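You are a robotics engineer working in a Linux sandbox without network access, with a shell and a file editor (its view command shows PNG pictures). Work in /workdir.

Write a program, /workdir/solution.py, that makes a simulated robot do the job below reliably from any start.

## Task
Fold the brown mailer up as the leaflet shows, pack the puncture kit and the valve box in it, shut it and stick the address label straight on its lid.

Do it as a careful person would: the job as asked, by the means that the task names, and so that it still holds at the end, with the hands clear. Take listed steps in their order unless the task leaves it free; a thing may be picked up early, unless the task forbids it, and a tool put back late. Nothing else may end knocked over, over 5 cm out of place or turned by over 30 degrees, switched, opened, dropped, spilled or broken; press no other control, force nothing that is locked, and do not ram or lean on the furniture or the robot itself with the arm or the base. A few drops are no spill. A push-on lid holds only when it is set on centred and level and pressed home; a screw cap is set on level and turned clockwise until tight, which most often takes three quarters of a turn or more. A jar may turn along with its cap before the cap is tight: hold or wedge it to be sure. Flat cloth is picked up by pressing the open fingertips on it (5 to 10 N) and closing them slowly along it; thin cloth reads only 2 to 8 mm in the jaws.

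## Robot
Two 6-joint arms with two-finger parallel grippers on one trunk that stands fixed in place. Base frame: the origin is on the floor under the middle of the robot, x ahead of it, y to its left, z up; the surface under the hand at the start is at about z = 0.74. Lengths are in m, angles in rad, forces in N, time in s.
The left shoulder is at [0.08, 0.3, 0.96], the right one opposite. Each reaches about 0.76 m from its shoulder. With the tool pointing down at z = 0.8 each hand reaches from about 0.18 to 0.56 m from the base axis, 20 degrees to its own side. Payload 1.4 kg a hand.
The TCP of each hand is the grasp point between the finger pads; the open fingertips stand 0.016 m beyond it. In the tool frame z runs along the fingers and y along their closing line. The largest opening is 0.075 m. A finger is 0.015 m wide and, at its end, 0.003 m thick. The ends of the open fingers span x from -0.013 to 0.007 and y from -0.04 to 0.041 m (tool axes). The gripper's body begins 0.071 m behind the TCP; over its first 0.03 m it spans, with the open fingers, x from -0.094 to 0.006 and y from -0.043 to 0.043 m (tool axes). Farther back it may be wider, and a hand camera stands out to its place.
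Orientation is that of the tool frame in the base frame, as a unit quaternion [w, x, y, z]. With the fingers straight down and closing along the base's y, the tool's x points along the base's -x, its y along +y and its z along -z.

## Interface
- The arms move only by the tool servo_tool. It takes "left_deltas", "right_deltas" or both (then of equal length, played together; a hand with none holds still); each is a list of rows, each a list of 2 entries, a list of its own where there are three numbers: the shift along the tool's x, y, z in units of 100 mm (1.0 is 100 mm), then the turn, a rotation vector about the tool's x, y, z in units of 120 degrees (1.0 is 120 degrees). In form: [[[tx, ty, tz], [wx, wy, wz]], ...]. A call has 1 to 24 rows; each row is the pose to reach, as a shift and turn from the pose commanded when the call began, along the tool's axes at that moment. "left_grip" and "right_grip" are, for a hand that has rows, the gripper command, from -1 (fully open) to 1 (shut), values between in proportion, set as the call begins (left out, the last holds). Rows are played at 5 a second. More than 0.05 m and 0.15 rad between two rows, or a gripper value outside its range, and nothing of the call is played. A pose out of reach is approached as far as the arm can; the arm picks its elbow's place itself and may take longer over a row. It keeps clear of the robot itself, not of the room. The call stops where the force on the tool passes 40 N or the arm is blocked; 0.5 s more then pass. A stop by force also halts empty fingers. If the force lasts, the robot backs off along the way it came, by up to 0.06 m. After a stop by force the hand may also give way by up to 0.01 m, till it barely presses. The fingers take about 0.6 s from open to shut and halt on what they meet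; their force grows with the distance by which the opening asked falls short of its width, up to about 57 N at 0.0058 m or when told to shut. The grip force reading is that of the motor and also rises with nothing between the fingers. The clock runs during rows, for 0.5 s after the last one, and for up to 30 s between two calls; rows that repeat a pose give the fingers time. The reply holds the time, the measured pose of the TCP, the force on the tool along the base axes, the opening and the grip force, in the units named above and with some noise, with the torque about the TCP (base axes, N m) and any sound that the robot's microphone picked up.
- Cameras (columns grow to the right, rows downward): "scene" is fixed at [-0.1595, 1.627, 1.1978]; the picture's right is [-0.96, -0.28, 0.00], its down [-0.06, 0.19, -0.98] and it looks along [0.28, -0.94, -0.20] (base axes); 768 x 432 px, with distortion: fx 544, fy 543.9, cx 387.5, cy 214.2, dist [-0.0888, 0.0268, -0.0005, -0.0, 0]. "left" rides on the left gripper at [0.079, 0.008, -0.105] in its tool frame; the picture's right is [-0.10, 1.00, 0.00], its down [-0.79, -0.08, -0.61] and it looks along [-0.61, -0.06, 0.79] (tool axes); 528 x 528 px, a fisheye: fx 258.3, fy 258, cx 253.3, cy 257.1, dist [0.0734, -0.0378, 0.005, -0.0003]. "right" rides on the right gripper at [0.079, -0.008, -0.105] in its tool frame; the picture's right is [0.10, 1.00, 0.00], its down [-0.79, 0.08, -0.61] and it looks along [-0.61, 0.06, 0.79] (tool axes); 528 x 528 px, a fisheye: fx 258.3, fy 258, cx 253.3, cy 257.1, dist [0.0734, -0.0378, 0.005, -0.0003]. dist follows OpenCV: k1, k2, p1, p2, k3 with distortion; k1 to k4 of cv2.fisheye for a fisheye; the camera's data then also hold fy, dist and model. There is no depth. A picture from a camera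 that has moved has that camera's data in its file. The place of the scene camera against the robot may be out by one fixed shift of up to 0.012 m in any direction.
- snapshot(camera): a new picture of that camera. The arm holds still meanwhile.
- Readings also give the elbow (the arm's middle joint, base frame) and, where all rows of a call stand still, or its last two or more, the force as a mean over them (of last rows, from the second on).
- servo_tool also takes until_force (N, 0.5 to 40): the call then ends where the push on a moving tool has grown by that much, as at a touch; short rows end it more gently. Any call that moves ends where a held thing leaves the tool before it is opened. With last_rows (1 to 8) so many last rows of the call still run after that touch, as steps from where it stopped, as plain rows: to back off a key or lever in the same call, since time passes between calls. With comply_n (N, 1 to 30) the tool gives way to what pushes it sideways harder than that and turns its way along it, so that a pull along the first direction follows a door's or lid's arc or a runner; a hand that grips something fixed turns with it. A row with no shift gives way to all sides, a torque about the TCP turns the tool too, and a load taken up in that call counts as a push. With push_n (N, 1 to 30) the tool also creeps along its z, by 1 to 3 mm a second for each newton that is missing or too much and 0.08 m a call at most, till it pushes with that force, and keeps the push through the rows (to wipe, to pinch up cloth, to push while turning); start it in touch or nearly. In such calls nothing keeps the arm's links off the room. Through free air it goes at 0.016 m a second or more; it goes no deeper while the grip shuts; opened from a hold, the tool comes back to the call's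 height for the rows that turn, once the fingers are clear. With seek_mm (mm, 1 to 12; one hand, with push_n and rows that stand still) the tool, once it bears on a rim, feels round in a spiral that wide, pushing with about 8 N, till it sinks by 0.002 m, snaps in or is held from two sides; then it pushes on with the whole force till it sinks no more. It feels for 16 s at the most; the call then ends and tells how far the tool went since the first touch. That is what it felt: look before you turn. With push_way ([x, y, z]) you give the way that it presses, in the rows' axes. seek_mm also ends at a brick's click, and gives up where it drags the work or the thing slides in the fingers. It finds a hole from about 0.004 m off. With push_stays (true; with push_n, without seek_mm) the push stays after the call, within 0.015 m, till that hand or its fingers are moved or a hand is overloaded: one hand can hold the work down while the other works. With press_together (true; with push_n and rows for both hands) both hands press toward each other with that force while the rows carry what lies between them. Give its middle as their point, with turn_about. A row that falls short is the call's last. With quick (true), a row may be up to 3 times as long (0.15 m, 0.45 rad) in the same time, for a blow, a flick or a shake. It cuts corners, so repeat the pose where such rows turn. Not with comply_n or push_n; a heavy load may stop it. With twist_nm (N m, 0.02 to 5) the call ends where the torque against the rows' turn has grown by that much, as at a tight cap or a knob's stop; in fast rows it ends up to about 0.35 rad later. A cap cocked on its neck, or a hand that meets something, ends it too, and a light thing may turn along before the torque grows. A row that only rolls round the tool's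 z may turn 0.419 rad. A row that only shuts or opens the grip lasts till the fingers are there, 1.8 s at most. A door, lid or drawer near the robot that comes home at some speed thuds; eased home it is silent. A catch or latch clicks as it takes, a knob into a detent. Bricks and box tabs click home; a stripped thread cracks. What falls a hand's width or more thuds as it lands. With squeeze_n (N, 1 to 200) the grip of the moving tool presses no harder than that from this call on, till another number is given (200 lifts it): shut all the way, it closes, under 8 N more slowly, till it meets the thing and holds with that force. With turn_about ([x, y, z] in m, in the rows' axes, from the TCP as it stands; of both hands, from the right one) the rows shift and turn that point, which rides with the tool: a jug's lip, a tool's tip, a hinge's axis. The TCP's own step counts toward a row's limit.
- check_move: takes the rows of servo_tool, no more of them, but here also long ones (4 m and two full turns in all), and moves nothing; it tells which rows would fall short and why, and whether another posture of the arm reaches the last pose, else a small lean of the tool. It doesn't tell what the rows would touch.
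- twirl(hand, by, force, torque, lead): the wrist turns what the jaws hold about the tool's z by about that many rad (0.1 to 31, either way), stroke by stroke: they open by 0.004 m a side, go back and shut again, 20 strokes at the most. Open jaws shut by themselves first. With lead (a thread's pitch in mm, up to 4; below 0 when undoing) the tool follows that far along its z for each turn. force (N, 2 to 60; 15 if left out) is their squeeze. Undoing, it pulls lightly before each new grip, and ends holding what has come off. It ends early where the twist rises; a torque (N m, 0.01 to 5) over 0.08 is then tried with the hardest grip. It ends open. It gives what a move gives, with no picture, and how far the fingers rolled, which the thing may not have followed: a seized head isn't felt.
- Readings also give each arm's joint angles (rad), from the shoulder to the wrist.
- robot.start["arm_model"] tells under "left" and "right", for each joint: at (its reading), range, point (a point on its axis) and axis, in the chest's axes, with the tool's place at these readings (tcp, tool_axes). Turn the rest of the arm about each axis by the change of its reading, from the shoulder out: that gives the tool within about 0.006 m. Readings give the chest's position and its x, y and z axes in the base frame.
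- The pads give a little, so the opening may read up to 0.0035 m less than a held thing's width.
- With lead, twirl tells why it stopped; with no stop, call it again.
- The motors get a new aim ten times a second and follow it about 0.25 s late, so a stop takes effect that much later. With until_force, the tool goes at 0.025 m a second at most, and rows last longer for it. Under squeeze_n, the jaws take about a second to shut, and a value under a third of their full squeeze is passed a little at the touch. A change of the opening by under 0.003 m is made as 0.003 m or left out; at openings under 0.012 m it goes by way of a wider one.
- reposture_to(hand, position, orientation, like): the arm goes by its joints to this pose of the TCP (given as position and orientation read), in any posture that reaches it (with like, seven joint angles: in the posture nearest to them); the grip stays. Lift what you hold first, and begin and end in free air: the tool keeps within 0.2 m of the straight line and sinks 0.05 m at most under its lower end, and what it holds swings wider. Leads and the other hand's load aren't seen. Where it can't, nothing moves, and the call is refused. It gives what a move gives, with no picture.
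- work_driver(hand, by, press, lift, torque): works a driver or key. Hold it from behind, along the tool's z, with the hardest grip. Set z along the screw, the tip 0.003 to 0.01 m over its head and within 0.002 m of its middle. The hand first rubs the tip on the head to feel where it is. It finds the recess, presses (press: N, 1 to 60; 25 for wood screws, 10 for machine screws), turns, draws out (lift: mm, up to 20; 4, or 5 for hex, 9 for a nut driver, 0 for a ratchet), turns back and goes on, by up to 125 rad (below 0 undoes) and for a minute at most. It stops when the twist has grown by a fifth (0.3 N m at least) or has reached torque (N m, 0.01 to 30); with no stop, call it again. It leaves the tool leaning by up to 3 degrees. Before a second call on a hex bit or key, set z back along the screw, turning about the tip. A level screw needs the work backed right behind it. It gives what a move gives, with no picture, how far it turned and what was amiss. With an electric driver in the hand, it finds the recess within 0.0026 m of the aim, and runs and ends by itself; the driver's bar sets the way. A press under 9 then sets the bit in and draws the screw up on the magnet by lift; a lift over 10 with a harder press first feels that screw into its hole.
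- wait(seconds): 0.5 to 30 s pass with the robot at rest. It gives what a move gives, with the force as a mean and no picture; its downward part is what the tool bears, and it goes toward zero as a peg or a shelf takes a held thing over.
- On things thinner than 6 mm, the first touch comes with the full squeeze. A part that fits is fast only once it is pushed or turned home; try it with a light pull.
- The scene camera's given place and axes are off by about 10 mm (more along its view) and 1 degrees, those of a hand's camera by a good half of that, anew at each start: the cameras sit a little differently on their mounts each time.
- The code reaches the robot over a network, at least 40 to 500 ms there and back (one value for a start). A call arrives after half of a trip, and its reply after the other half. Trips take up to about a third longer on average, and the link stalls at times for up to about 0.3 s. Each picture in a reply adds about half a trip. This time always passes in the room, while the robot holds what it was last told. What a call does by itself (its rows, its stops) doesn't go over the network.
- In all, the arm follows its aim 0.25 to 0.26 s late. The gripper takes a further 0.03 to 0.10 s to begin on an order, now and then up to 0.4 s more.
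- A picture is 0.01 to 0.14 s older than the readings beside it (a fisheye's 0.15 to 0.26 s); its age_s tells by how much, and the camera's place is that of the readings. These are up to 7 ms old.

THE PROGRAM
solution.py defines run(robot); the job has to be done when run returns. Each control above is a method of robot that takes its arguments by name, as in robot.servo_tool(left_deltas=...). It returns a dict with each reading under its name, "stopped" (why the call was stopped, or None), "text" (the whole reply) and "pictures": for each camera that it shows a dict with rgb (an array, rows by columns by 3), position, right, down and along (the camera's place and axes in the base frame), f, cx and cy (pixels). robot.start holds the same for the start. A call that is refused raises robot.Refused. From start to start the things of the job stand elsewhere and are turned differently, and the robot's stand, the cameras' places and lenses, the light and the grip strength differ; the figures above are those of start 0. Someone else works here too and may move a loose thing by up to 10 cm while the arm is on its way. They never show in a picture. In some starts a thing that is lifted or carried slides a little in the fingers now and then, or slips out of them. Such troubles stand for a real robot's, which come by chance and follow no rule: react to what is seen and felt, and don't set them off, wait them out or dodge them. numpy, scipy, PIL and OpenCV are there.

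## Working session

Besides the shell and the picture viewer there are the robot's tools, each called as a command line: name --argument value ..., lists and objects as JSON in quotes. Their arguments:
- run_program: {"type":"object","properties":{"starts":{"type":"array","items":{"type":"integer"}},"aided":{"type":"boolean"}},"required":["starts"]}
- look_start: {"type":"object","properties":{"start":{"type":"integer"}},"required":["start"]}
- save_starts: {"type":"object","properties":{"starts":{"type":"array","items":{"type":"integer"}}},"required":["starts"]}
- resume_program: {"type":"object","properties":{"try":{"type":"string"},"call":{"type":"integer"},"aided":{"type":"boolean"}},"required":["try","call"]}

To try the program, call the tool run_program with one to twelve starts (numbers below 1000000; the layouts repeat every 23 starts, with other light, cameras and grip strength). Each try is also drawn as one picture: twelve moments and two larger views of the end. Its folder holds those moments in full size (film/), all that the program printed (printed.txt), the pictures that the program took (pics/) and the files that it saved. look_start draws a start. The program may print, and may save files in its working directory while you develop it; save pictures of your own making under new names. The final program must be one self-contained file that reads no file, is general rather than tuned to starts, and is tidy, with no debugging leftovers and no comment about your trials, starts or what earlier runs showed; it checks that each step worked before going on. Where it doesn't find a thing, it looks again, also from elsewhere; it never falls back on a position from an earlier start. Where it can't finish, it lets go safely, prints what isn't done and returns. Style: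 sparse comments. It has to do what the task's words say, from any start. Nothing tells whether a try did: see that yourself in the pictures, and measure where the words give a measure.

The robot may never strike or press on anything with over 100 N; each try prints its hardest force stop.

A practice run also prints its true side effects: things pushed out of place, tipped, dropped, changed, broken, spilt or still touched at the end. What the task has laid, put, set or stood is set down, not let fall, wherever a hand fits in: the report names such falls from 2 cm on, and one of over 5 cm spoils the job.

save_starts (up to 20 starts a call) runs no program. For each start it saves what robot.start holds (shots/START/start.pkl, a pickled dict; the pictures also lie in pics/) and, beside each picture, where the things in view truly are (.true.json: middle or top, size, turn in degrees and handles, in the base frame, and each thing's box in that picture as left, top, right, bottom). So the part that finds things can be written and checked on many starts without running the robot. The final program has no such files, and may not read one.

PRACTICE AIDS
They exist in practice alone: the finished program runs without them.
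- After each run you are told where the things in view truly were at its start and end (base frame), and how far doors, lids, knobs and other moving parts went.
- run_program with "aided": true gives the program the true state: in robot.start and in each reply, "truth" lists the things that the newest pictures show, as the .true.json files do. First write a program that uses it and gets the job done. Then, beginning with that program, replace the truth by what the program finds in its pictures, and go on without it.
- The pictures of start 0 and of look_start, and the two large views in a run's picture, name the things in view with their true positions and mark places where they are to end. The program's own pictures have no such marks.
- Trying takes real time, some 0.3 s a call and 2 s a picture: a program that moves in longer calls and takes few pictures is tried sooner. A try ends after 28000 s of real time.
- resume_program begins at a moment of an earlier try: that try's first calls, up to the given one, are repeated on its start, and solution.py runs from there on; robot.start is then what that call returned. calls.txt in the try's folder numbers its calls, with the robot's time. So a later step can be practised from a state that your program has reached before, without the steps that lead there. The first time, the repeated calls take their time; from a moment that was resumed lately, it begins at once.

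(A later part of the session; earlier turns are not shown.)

View /workdir/tmp/a.png

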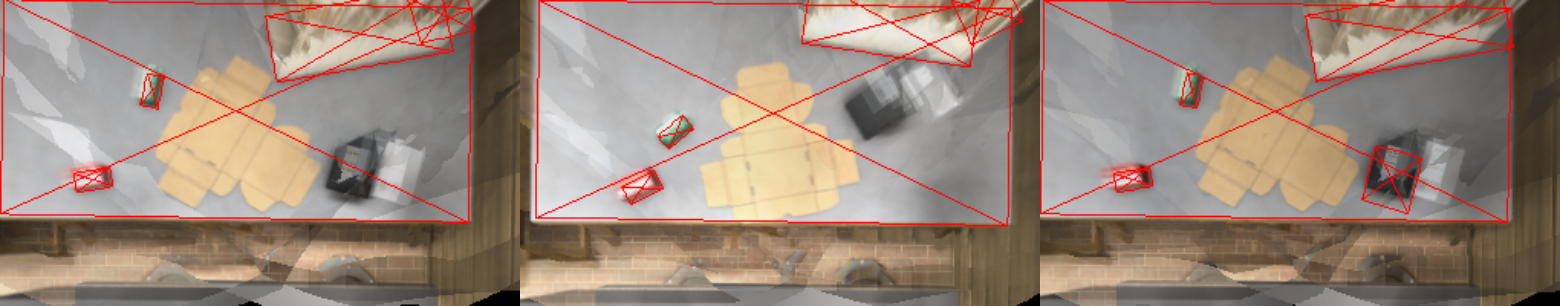

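```bash
cd /workdir; cat dev/vw.py | head -24; python3 - <<'EOF'
import glob,re,collections
d=collections.defaultdict(list)
for f in sorted(glob.glob('/workdir/runs/*/cal.pkl')):
    r=f.split('/')[-2]
    if len(glob.glob(f'/workdir/runs/{r}/v_00[01]*.pkl'))>=7: d[int(r.split('start')[1])].append(r[:3])
print(len(d),{k:v[-1] for k,v in sorted(d.items())})
EOF
ls runs/085_start47/v_00[0-2]*; sed -n '/    def view(self/,/    def [a-z_]*(self/p' dev/p2_eyes.py
```

```text
# recorded views
exec(open('/workdir/dev/off.py').read())
cv2=S.cv2
_J={}
def jobfor(d):
    if d not in _J:
        n=int(d.split('start')[-1].split('_')[0]); pics={}
        J=job(n%23,False)[0]; C=load(sorted(glob.glob(d+'/cal.pkl')+glob.glob(d+'/m*.pkl'),key=os.path.getmtime)[0])[1]; J.room.table=C.room.table; J.room.blocks={k:b for k,b in C.room.blocks.items() if k in('feeder','leaflet')}; _J[d]=J
    return _J[d]
def rec(f):
    d=pickle.load(open(f,'rb')); J=jobfor(os.path.dirname(f)); arm=J.body.arms[d['side']<0]; w=d['view']; raw=cv2.imdecode(d['png'],1)
    v=S.View(dict(position=w['p'],right=w['R'][:,0],down=w['R'][:,1],along=w['R'][:,2],f=w['f'][0],fy=w['f'][1],cx=w['c'][0],cy=w['c'][1],dist=w['k'],rgb=raw),w.get('white',J.eyes.lens[arm].white))
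    for k in ('q','way','gap','load'): setattr(v,k,w[k])
    v.arm=arm; arm.mount=d['mount']; v.clear&=np.unpackbits(d['clear']).reshape(528,528)
    v.paint(v.clear, v.p + (S.PALM - arm.mount[0]) @ arm.mount[1] @ v.R.T); J.room.set_off(v)
    v.d=d; v.J=J; v.n=int(f[-8:-4]); v.why=d['why']; v.file=f
    return v
def views(run,start,why=None,first=0,last=9999):
    fs=[f for f in sorted(glob.glob(f'/workdir/runs/{run:03d}_start{start}/v_*.pkl')) if first<=int(f[-8:-4])<=last]
    return [rec(f) for f in fs if why is None or pickle.load(open(f,'rb'))['why'] in why]
def sync_near(v,after=True):
    fs=sorted(glob.glob(os.path.dirname(v.file)+'/s_*.pkl')); fs=[f for f in fs if (int(f[-8:-4])>=v.n)==after]
    return pickle.load(open(fs[0 if after else -1],'rb')) if fs else None
def draw(v,state=None,im=None,scale=1):
54 {0: '080', 1: '080', 2: '079', 3: '076', 4: '080', 5: '079', 6: '079', 7: '079', 8: '076', 9: '078', 10: '079', 11: '079', 12: '079', 13: '080', 14: '080', 15: '080', 16: '080', 17: '080', 18: '080', 19: '080', 23: '082', 24: '084', 25: '082', 26: '082', 27: '082', 28: '084', 29: '084', 30: '082', 31: '082', 32: '082', 33: '084', 34: '084', 35: '082', 36: '084', 37: '084', 38: '084', 39: '082', 40: '084', 41: '084', 42: '082', 46: '084', 47: '085', 48: '084', 49: '085', 50: '085', 52: '085', 53: '085', 54: '085', 55: '085', 58: '085', 61: '085', 62: '085', 65: '085', 71: '085'}
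runs/085_start47/v_0003.pkl
runs/085_start47/v_0005.pkl
runs/085_start47/v_0007.pkl
runs/085_start47/v_0009.pkl
runs/085_start47/v_0012.pkl
runs/085_start47/v_0014.pkl
runs/085_start47/v_0016.pkl
runs/085_start47/v_0018.pkl
runs/085_start47/v_0020.pkl
runs/085_start47/v_0022.pkl
runs/085_start47/v_0024.pkl
runs/085_start47/v_0027.pkl
runs/085_start47/v_0029.pkl
    def view(self, arm, cargo=False):
        """A new picture; what the hands carry is masked out unless that is to be seen."""
        picture = self.body.hear(self.body.robot.snapshot(camera=arm.name))["pictures"][arm.name]
        view = self.place(arm, View(picture, self.lens[arm].white))
        for holder in self.body.arms:
            if holder.cargo is not None and not cargo:
                view.paint(view.clear, holder.tip + 1.1 * holder.cargo @ holder.pose[1].T)
        record(self, view, picture)  # DEV
        return view

    def place(self, arm, view):
```

```bash
cd /workdir/dev; cat p6_survey.py; cat final.sh; cat e22.py; cat /workdir/tmp/t42.py
```

```text
# ---------------------------------------------------------------- finding things

CELL = 0.004
MAP = np.stack(np.meshgrid(np.arange(0.1, 0.9, CELL), np.arange(-0.68, 0.68, CELL), [0.0], indexing="ij"), -1)[:, :, 0]
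BOXES = {"puncture kit": ((0.095, 0.05, 0.016), 1), "valve box": ((0.085, 0.045, 0.016), -1)}
FEEDER = 0.075


def mosaic(views, images, z):
    """What the views' images show at the level z, cell by cell; masked where none does."""
    layers = []
    for view, image in zip(views, images):
        pixels = view.project(MAP + z * UP)
        layers.append(np.ma.array(view.sample(image, pixels), mask=~view.inside(pixels)))
    return np.ma.median(np.ma.stack(layers), 0)


def rectangle(width, depth, y=0.0):
    return vec((1, -1), (1, 1), (-1, 1), (-1, -1)) * (width / 2, depth / 2) + (0, y)


def stamp(outlines, yaw, size):
    """Outlines turned by yaw, as cells round the middle of a square."""
    cells = np.zeros((2 * size + 1,) * 2, np.uint8)
    for outline in outlines:
        cv2.fillConvexPoly(cells, np.int32(16 * ((outline @ rz(-yaw)[:2, :2])[:, ::-1] / CELL + size)), 1, shift=4)
    return cells


def search(image, inner, outer, yaws, allowed=True):
    """For each yaw, best first: by how much the image is higher inside the inner outlines than in the rest of the outer, and where."""
    size, found = int(norm(np.vstack(outer)).max() / CELL) + 1, []
    for yaw in rad(yaws):
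        inside = stamp(inner, yaw, size)
        ring = stamp(outer, yaw, size) & (1 - inside)
        score = cv2.filter2D(np.float32(image), -1, np.float32(inside / inside.sum() - ring / ring.sum()), borderType=cv2.BORDER_CONSTANT)
        k = np.unravel_index(np.where(allowed, score, -np.inf).argmax(), score.shape)
        found.append((score[k], np.r_[MAP[k][:2], yaw]))
    return sorted(found, key=lambda hit: -hit[0])


def blank_poses(views):
    """The likeliest poses of the flat blank."""
    wider = [outline + 0.03 * np.sign(outline - outline.mean(0)) for outline in OUTLINES]
    votes = [cv2.resize(view.votes, view.clear.shape) for view in views]
    poses = []
    for _, pose in search(mosaic(views, votes, TABLE).filled(0), OUTLINES, wider, np.arange(-180, 180, 5)):
        if all(travel(pose, other) > 0.06 for other in poses):
            poses.append(pose)
    return poses[:4]


def box_colour(view, name):
    return np.clip(BOXES[name][1] * view.red, 0, 0.35)


def find_box(views, name, table):
    """The box from the view that shows it best; glare may leave no more of its colour than an outline."""
    size, best = BOXES[name][0], (0, None)
    for view in views:
        colour = box_colour(view, name)
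        pixels = np.argwhere(colour > 0.12)[:, ::-1]
        points = view.on_level(pixels, TABLE + size[2] / 2)
        keep = view.inside(pixels) & (table.distance(points) < 0.02)
        pixels, points, mask = pixels[keep], points[keep], np.zeros(colour.shape, np.uint8)
        mask[pixels[:, 1], pixels[:, 0]] = 1
        parts = cv2.connectedComponents(cv2.dilate(mask, np.ones((5, 5))))[1][pixels[:, 1], pixels[:, 0]]
        for part in np.flatnonzero(np.bincount(parts) > 40):
            centre, sides, angle = cv2.minAreaRect(np.float32(points[parts == part, :2]))
            if 0.7 * size[0] < max(sides) < 1.7 * size[0] and 0.6 * size[1] < min(sides) < 2 * size[1]:
                block = Block(*centre, rad(angle + 90 * (sides[1] > sides[0])), size)
                share = block.trace(view, colour, 0.05, (10, 6, 4, 3))
                merit = (share - 0.57) / norm(block.centre - view.p) ** 2
                if merit > best[0]:
                    best = merit, block
    log("  box", name, best[0])  # DEV
    return best[1]


def find_label(views, table):
    glow = mosaic(views, [view.glow - np.median(view.glow) for view in views], TABLE + FEEDER).filled(0)
    score, pose = search(glow, [rectangle(0.076, 0.114)], [rectangle(0.116, 0.114, 0.026)], np.arange(-165, -14, 5),
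                         table.distance(MAP + TABLE * UP) < 0.03)[0]
    log("  label", score)  # DEV
    return Block(*pose, (0.076, 0.114, 0), TABLE + FEEDER) if score > 0.45 else None


def label_on_lid(views, state):
    """The label's place (mm) and turn in the mailer's frame, if the views show it on the lid."""
    found = []
    for view in views:
        label = Block(*state[:2] + Label.ACROSS * MM * polar(deg(state[2])), state[2], (0.076, 0.114, 0), TABLE + TOP * MM)
        share = label.trace(view, np.log((view.rgb[..., 2] + 30) / (view.rgb[..., 0] + 30)), 0.08)
        log("  on lid", share, rz(-state[2])[:2, :2] @ (label.centre[:2] - state[:2]) / MM, deg(label.yaw - state[2]))  # DEV
        if share > 0.62:
            found.append(np.r_[rz(-state[2])[:2, :2] @ (label.centre[:2] - state[:2]) / MM, label.yaw - state[2]])
    return np.mean(found, 0) if found else None


def biggest(cells):
    _, parts, stats, _ = cv2.connectedComponentsWithStats(np.uint8(cells), connectivity=4)
    return (parts == 1 + stats[1:, cv2.CC_STAT_AREA].argmax()) if len(stats) > 1 else parts > 0


def find_table(views, shape):
    """The table, and the leaflet that stands on it."""
    apart_from = card_distance(shape, MAP + TABLE * UP)
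    colour = [np.maximum(view.card / 4, np.abs(view.red) - 0.05) for view in views]
    grey = (mosaic(views, colour, TABLE).filled(1) < 0.04) & (MAP[..., 0] > 0.15)
    top = biggest(cv2.morphologyEx(np.uint8(grey), cv2.MORPH_OPEN, np.ones((9, 9))) | (apart_from < 0.012))
    points = MAP[top & grey]

    def bounds(yaw, points, share):
        return np.percentile((points @ rz(yaw))[:, :2], (share, 100 - share), 0)

    def block(yaw, low, high, height, floor):
        return Block(*rz(yaw)[:2, :2] @ (low + high) / 2, yaw, (*high - low, height), floor)

    yaw = min(rad(np.arange(-30, 31)), key=lambda yaw: np.diff(bounds(yaw, points, 0.5), axis=0).prod())
    table = block(yaw, *bounds(yaw, points, 0.5), 0, TABLE)
    hidden = biggest(cv2.morphologyEx(np.uint8(~top & (table.distance(MAP + TABLE * UP) < MM)), cv2.MORPH_OPEN, np.ones((17, 17))))
    if not hidden.any():
        return table, None
    points = MAP[hidden]

    def foot_at(yaw):
        depth = points @ rz(yaw)[:, 0]
        return points[depth < depth.min() + 0.025]

    yaw = max(rad(np.arange(-40, 41, 2)), key=lambda yaw: len(foot_at(yaw)))
    low, high = bounds(yaw, foot_at(yaw), 0)
    return table, block(yaw, low, high + (0.15, 0), 0.28, TABLE)
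#!/bin/bash
cd /workdir/dev
cat p[1-9]_*.py final_main.py | grep -v '# DEV$' > ../solution.py
python3 - <<'PY'
import ast,builtins,collections
src=open('/workdir/solution.py').read(); t=ast.parse(src)
loads=collections.Counter(); defs=set(); attrs_set=set()
for n in ast.walk(t):
    if isinstance(n,ast.Name):
        if isinstance(n.ctx,ast.Load): loads[n.id]+=1
        else: defs.add(n.id)
    elif isinstance(n,ast.Attribute):
        if isinstance(n.ctx,ast.Load): loads[n.attr]+=1
        else: attrs_set.add(n.attr)
    elif isinstance(n,(ast.FunctionDef,ast.ClassDef)): defs.add(n.name)
    elif isinstance(n,ast.alias): defs.add((n.asname or n.name))
    elif isinstance(n,ast.arg): defs.add(n.arg)
    elif isinstance(n,ast.ExceptHandler) and n.name: defs.add(n.name)
print('unused',sorted(d for d in defs|attrs_set if not loads[d] and not d.startswith('_')))
print('undefined',sorted({n.id for n in ast.walk(t) if isinstance(n,ast.Name) and isinstance(n.ctx,ast.Load)}-defs-set(dir(builtins))))
for f in ast.walk(t):
    if isinstance(f,ast.FunctionDef):
        st={n.id for n in ast.walk(f) if isinstance(n,ast.Name) and isinstance(n.ctx,ast.Store)}
        ld={n.id for n in ast.walk(f) if isinstance(n,ast.Name) and isinstance(n.ctx,ast.Load)}
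        if st-ld-{'_'}: print('  unused local',f.name,st-ld-{'_'})
print(len(src.splitlines()),'lines, longest',max(map(len,src.splitlines())))
PY
def main():
    tours = [J.tour(looks) for looks in TOURS]
    J.tour = lambda looks: tours[TOURS.index(looks)]
    try: J.survey()
    except Exception as e: print("FAILED", repr(e))
    del J.tour
    B.robot.snapshot(camera="scene")
    B.robot = None
    import sys, types
    m = sys.modules.setdefault(Job.__module__, types.ModuleType(Job.__module__))
    for k, v in list(globals().items()):
        if isinstance(v, type) and not hasattr(m, k): setattr(m, k, v)
    for v in tours[0] + tours[1] + list(E.lens.values()):
        v.rgb = v.rgb.astype(np.float16)
        for k, c in vars(View).items():
            if isinstance(c, cached_property): vars(v).pop(k, None)
    pickle.dump((tours, J, dict(TRUTH)), open("tours.pkl", "wb"))


RESUME = None
exec(open('/workdir/dev/off.py').read())
cv2=S.cv2
np.set_printoptions(precision=3,suppress=True,linewidth=200)
def tours(f):
    t,J,T=load(f); S.J,S.B,S.E=J,J.body,J.eyes
    for v in t[0]+t[1]: v.rgb=v.rgb.astype(np.float32)
    return t,J,T
def px(p): return np.int32(((p[...,:2]-S.MAP[0,0,:2])/S.CELL)[...,::-1])
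if __name__=='__main__':
  ims=[]
  for n in (43,21,20):
    t,J,T=tours(f'/workdir/runs/091_start{n}/tours.pkl')
    print(n,'label',J.label.pose*(1,1,57.3),T['address label']['centre'],T['address label']['yaw'],'table',J.room.table.pose,J.room.table.half)
    for k,b in J.room.blocks.items(): print('   ',k,b.pose*(1,1,57.3),b.half)
    print('   ',T.get('mailer leaflet'))
    im=np.uint8(np.dstack([S.mosaic(t[0],[v.rgb[...,c].copy() for v in t[0]],S.TABLE).filled(0) for c in (2,1,0)]).clip(0,255)).copy()
    for b in list(J.room.blocks.values())+[J.room.table]: cv2.polylines(im,[px(b.outline())],True,(0,0,255),1)
    ims.append(cv2.resize(im[::-1,::-1],(520,306)))
  cv2.imwrite('/workdir/tmp/a.png',np.hstack(ims))
```

```bash
cd /workdir/dev; grep -n "def \|^class " p7_job.py; grep -n "def \|^class " p3_room.py; cat vw.py; cat off.py
```

```text
10:class Hands:
13:    def __init__(self, robot):
19:    def state(self):
22:    def look(self, arm, reaches=(12, 8, 5, 3, 3)):
38:    def follow(self, arm, keys, speed, grip=None, **options):
42:    def bear(self, arm, keys, speed=0.05, most=20):
51:    def squeeze(self, arm, force, gap=0):
58:    def unclasp(self, arm, gap):
62:    def dwell(self, seconds):
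65:    def approach(self, arm, key):
74:    def bring(self, arm, key, speed):
83:    def park(self, arm):
89:    def leave(self, arm, by=20 * MM * UP):
98:    def tour(self, looks):
109:    def seek(self, name, find, views=()):
119:    def lookout(self, arm, known):
137:    def inspect(self, before):
154:class Job(Hands):
155:    def __init__(self, robot):
161:    def find_mailer(self, views):
169:    def survey(self):
179:    def spot_label(self, views):
185:    def locate(self, name, views=()):
192:    def calibrate(self):
206:    def put_aside(self, name, floor, way):
227:    def shift(self, way):
241:    def make_room(self, steps):
262:    def perform(self, step):
285:    def overbend(self, title, angle, rest, most):
290:    def rolled(self, end):
294:    def fold_walls(self):
310:    def roll_sides(self):
329:    def pack_boxes(self):
343:    def shut_lid(self):
356:    def stick_label(self):
363:    def next_steps(self):
370:    def take_stock(self, before):
384:    def let_go(self):
401:    def recover(self, snag):
410:    def persist(self, action, snag=None):
420:    def advance(self):
438:    def undone(self):
20:def hand_balls(tip, R, gap):
27:def balls(side, q, gap):
38:class Block:
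41:    def __init__(self, x, y, yaw, size, floor=TABLE):
44:    def distance(self, points):
48:    def pose(self):
51:    def silhouette(self, eye):
63:    def trace(self, view, image, least, reaches=(26, 16, 10, 6, 4, 3), height_sd=1.5 * MM, from_y=-1):
70:            def pixels(x, ahead=0):
89:    def outline(self, inset=0):
94:    def frame(self):
102:def card_distance(shape, points, without=()):
111:def apart(a, b):
119:class Room:
126:    def __init__(self, body, eyes):
131:    def without(self, *names):
136:    def swayed(self, scores):
139:    def on_table(self, points):
143:    def set_off(self, view, hide=True):
151:    def other(self, arm):
154:    def standing(self, arm):
157:    def free(self, centres):
166:    def clearance(self, arm, q, gap):
176:    def home(self, arm):
179:    def way_out(self, arm, q, gap):
189:    def route(self, arm, goal, gap, margin=0.018, detours=0):
207:        def steps(i, j):
210:        def lack(i, j):
239:    def go(self, arm, tip, R, gap=None, speed=0.14):
241:        def roomy(q):
# recorded views
exec(open('/workdir/dev/off.py').read())
cv2=S.cv2
_J={}
def jobfor(d):
    if d not in _J:
        n=int(d.split('start')[-1].split('_')[0]); pics={}
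        J=job(n%23,False)[0]; C=load(sorted(glob.glob(d+'/cal.pkl')+glob.glob(d+'/m*.pkl'),key=os.path.getmtime)[0])[1]; J.room.table=C.room.table; J.room.blocks={k:b for k,b in C.room.blocks.items() if k in('feeder','leaflet')}; _J[d]=J
    return _J[d]
def rec(f):
    d=pickle.load(open(f,'rb')); J=jobfor(os.path.dirname(f)); arm=J.body.arms[d['side']<0]; w=d['view']; raw=cv2.imdecode(d['png'],1)
    v=S.View(dict(position=w['p'],right=w['R'][:,0],down=w['R'][:,1],along=w['R'][:,2],f=w['f'][0],fy=w['f'][1],cx=w['c'][0],cy=w['c'][1],dist=w['k'],rgb=raw),w.get('white',J.eyes.lens[arm].white))
    for k in ('q','way','gap','load'): setattr(v,k,w[k])
    v.arm=arm; arm.mount=d['mount']; v.clear&=np.unpackbits(d['clear']).reshape(528,528)
    v.paint(v.clear, v.p + (S.PALM - arm.mount[0]) @ arm.mount[1] @ v.R.T); J.room.set_off(v)
    v.d=d; v.J=J; v.n=int(f[-8:-4]); v.why=d['why']; v.file=f
    return v
def views(run,start,why=None,first=0,last=9999):
    fs=[f for f in sorted(glob.glob(f'/workdir/runs/{run:03d}_start{start}/v_*.pkl')) if first<=int(f[-8:-4])<=last]
    return [rec(f) for f in fs if why is None or pickle.load(open(f,'rb'))['why'] in why]
def sync_near(v,after=True):
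    fs=sorted(glob.glob(os.path.dirname(v.file)+'/s_*.pkl')); fs=[f for f in fs if (int(f[-8:-4])>=v.n)==after]
    return pickle.load(open(fs[0 if after else -1],'rb')) if fs else None
def draw(v,state=None,im=None,scale=1):
    im=np.clip(v.rgb[...,::-1],0,255).astype(np.uint8) if im is None else im
    im=cv2.resize(im,None,fx=scale,fy=scale,interpolation=cv2.INTER_CUBIC)
    if state is not None:
        e=S.Shape(state).edges(v)
        for p,b in zip(e.pixels,e.plain): cv2.circle(im,(int(round((p[0]+.5)*scale-.5)),int(round((p[1]+.5)*scale-.5))),1,(0,255,0) if b else (255,64,0),-1)
    im=np.ascontiguousarray(im[::-1,::-1]); cv2.putText(im,f'{v.n}{v.arm.name[0]} {v.why}',(3,16),0,0.55,(0,255,255),2); return im
def votes(v):
    im=cv2.cvtColor(cv2.resize(np.uint8(127+120*v.votes),(528,528)),cv2.COLOR_GRAY2BGR); im[v.clear==0]=im[v.clear==0]//4+np.uint8(v.rgb[v.clear==0].clip(0,255)*[.7,.7,.7])[:,::-1]; im[v.clear==0,0]=120; return im
def sheet(ims,cols=4,W=390,name='a'):
    ims=[cv2.resize(i,(W,W*i.shape[0]//i.shape[1]),interpolation=cv2.INTER_AREA) for i in ims]
    while len(ims)%cols: ims.append(ims[0]*0)
    cv2.imwrite(f'/workdir/tmp/{name}.png',np.vstack([np.hstack(ims[i:i+cols]) for i in range(0,len(ims),cols)]))
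# offline helpers: load solution as module with a fake robot
import pickle,sys,os,json,glob,time,types
os.chdir('/workdir/tmp')
S=types.ModuleType('S'); sys.modules['S']=S
exec(compile(open('/workdir/solution.py').read(),'solution.py','exec'),S.__dict__)
np=S.np
S.log=print
def truth(n):
    T={}
    for f in glob.glob(f'/workdir/shots/{n}/**/*.true.json',recursive=True):
        d=json.load(open(f))
        for t in (d if isinstance(d,list) else d['things']): T[t['name']]=t
    return T
def job(n,true=True):
    r=types.SimpleNamespace(start=pickle.load(open(f'/workdir/shots/{n}/start.pkl','rb')))
    J=S.Job(r); T=truth(n)
    if true:
        t=T['address label']; T['label feeder']=dict(centre=np.array(t['centre'])+S.rz(np.radians(t['yaw']))@[0,0.026,0],yaw=t['yaw'])
        t=T['brown mailer']; J.eyes.moved(0.003,1,(t['centre'][0],t['centre'][1],np.radians(t['yaw'])))
        for name,key,size in (("feeder","label feeder",(0.125,0.125,0.08)),("kit","puncture kit",(0.095,0.05,0.016)),("valves","valve box",(0.085,0.045,0.016))):
            if key in T: J.room.blocks[name]=S.Block(*T[key]['centre'][:2],np.radians(T[key]['yaw']),size)
    return J,T
def why(J,arm,keys,st):
    q=S.inverse(arm.side,*S.placed(keys,st)); c=S.balls(arm.side,q,keys.gap)
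    out={'lee':round(float(S.leeway(q).min()),2)}
    for n,d in [('shelf',S.SHELF.distance(c)-0.012),('table',np.where(np.arange(c.shape[-2])>=S.FINGERS,c[...,2]-S.TABLE,1))]+[(n,b.distance(c)) for n,b in J.room.blocks.items()]:
        d=d-S.RADII; i=np.unravel_index(d.argmin(),d.shape); 
        if d.min()<0.03: out[n]=(round(d.min()*1e3),tuple(map(int,i)))
    return out
def ckpt(run,name):
    import io
    class U(pickle.Unpickler):
        def find_class(s,m,n): return getattr(S,n) if hasattr(S,n) and not m.startswith('numpy') else super().find_class(m,n)
    c,J,T,l=U(open(glob.glob(f'/workdir/runs/{run:03d}_*/{name}.pkl')[0],'rb')).load()
    S.J,S.B,S.E=J,J.body,J.eyes; S.TRUTH.update(T)
    return J
def load(f):
    class U(pickle.Unpickler):
        def find_class(s,m,n): return getattr(S,n) if hasattr(S,n) and not m.startswith('numpy') else super().find_class(m,n)
    return U(open(f,'rb')).load()
def wake(v):
    v.rgb=v.rgb.astype(np.float32)
    if not hasattr(v,'clear'): v.clear=np.ones((528,528),np.uint8); v.blot(v.arms[0],v.arms[1]+0.0005)
    return v
def survey(n):
    views,J,T=load(glob.glob(f'/workdir/runs/*_start{n}/survey.pkl')[-1])
    S.J,S.B,S.E=J,J.body,J.eyes; S.TRUTH.clear(); S.TRUTH.update(T)
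    return [wake(v) for v in views],J,T
```

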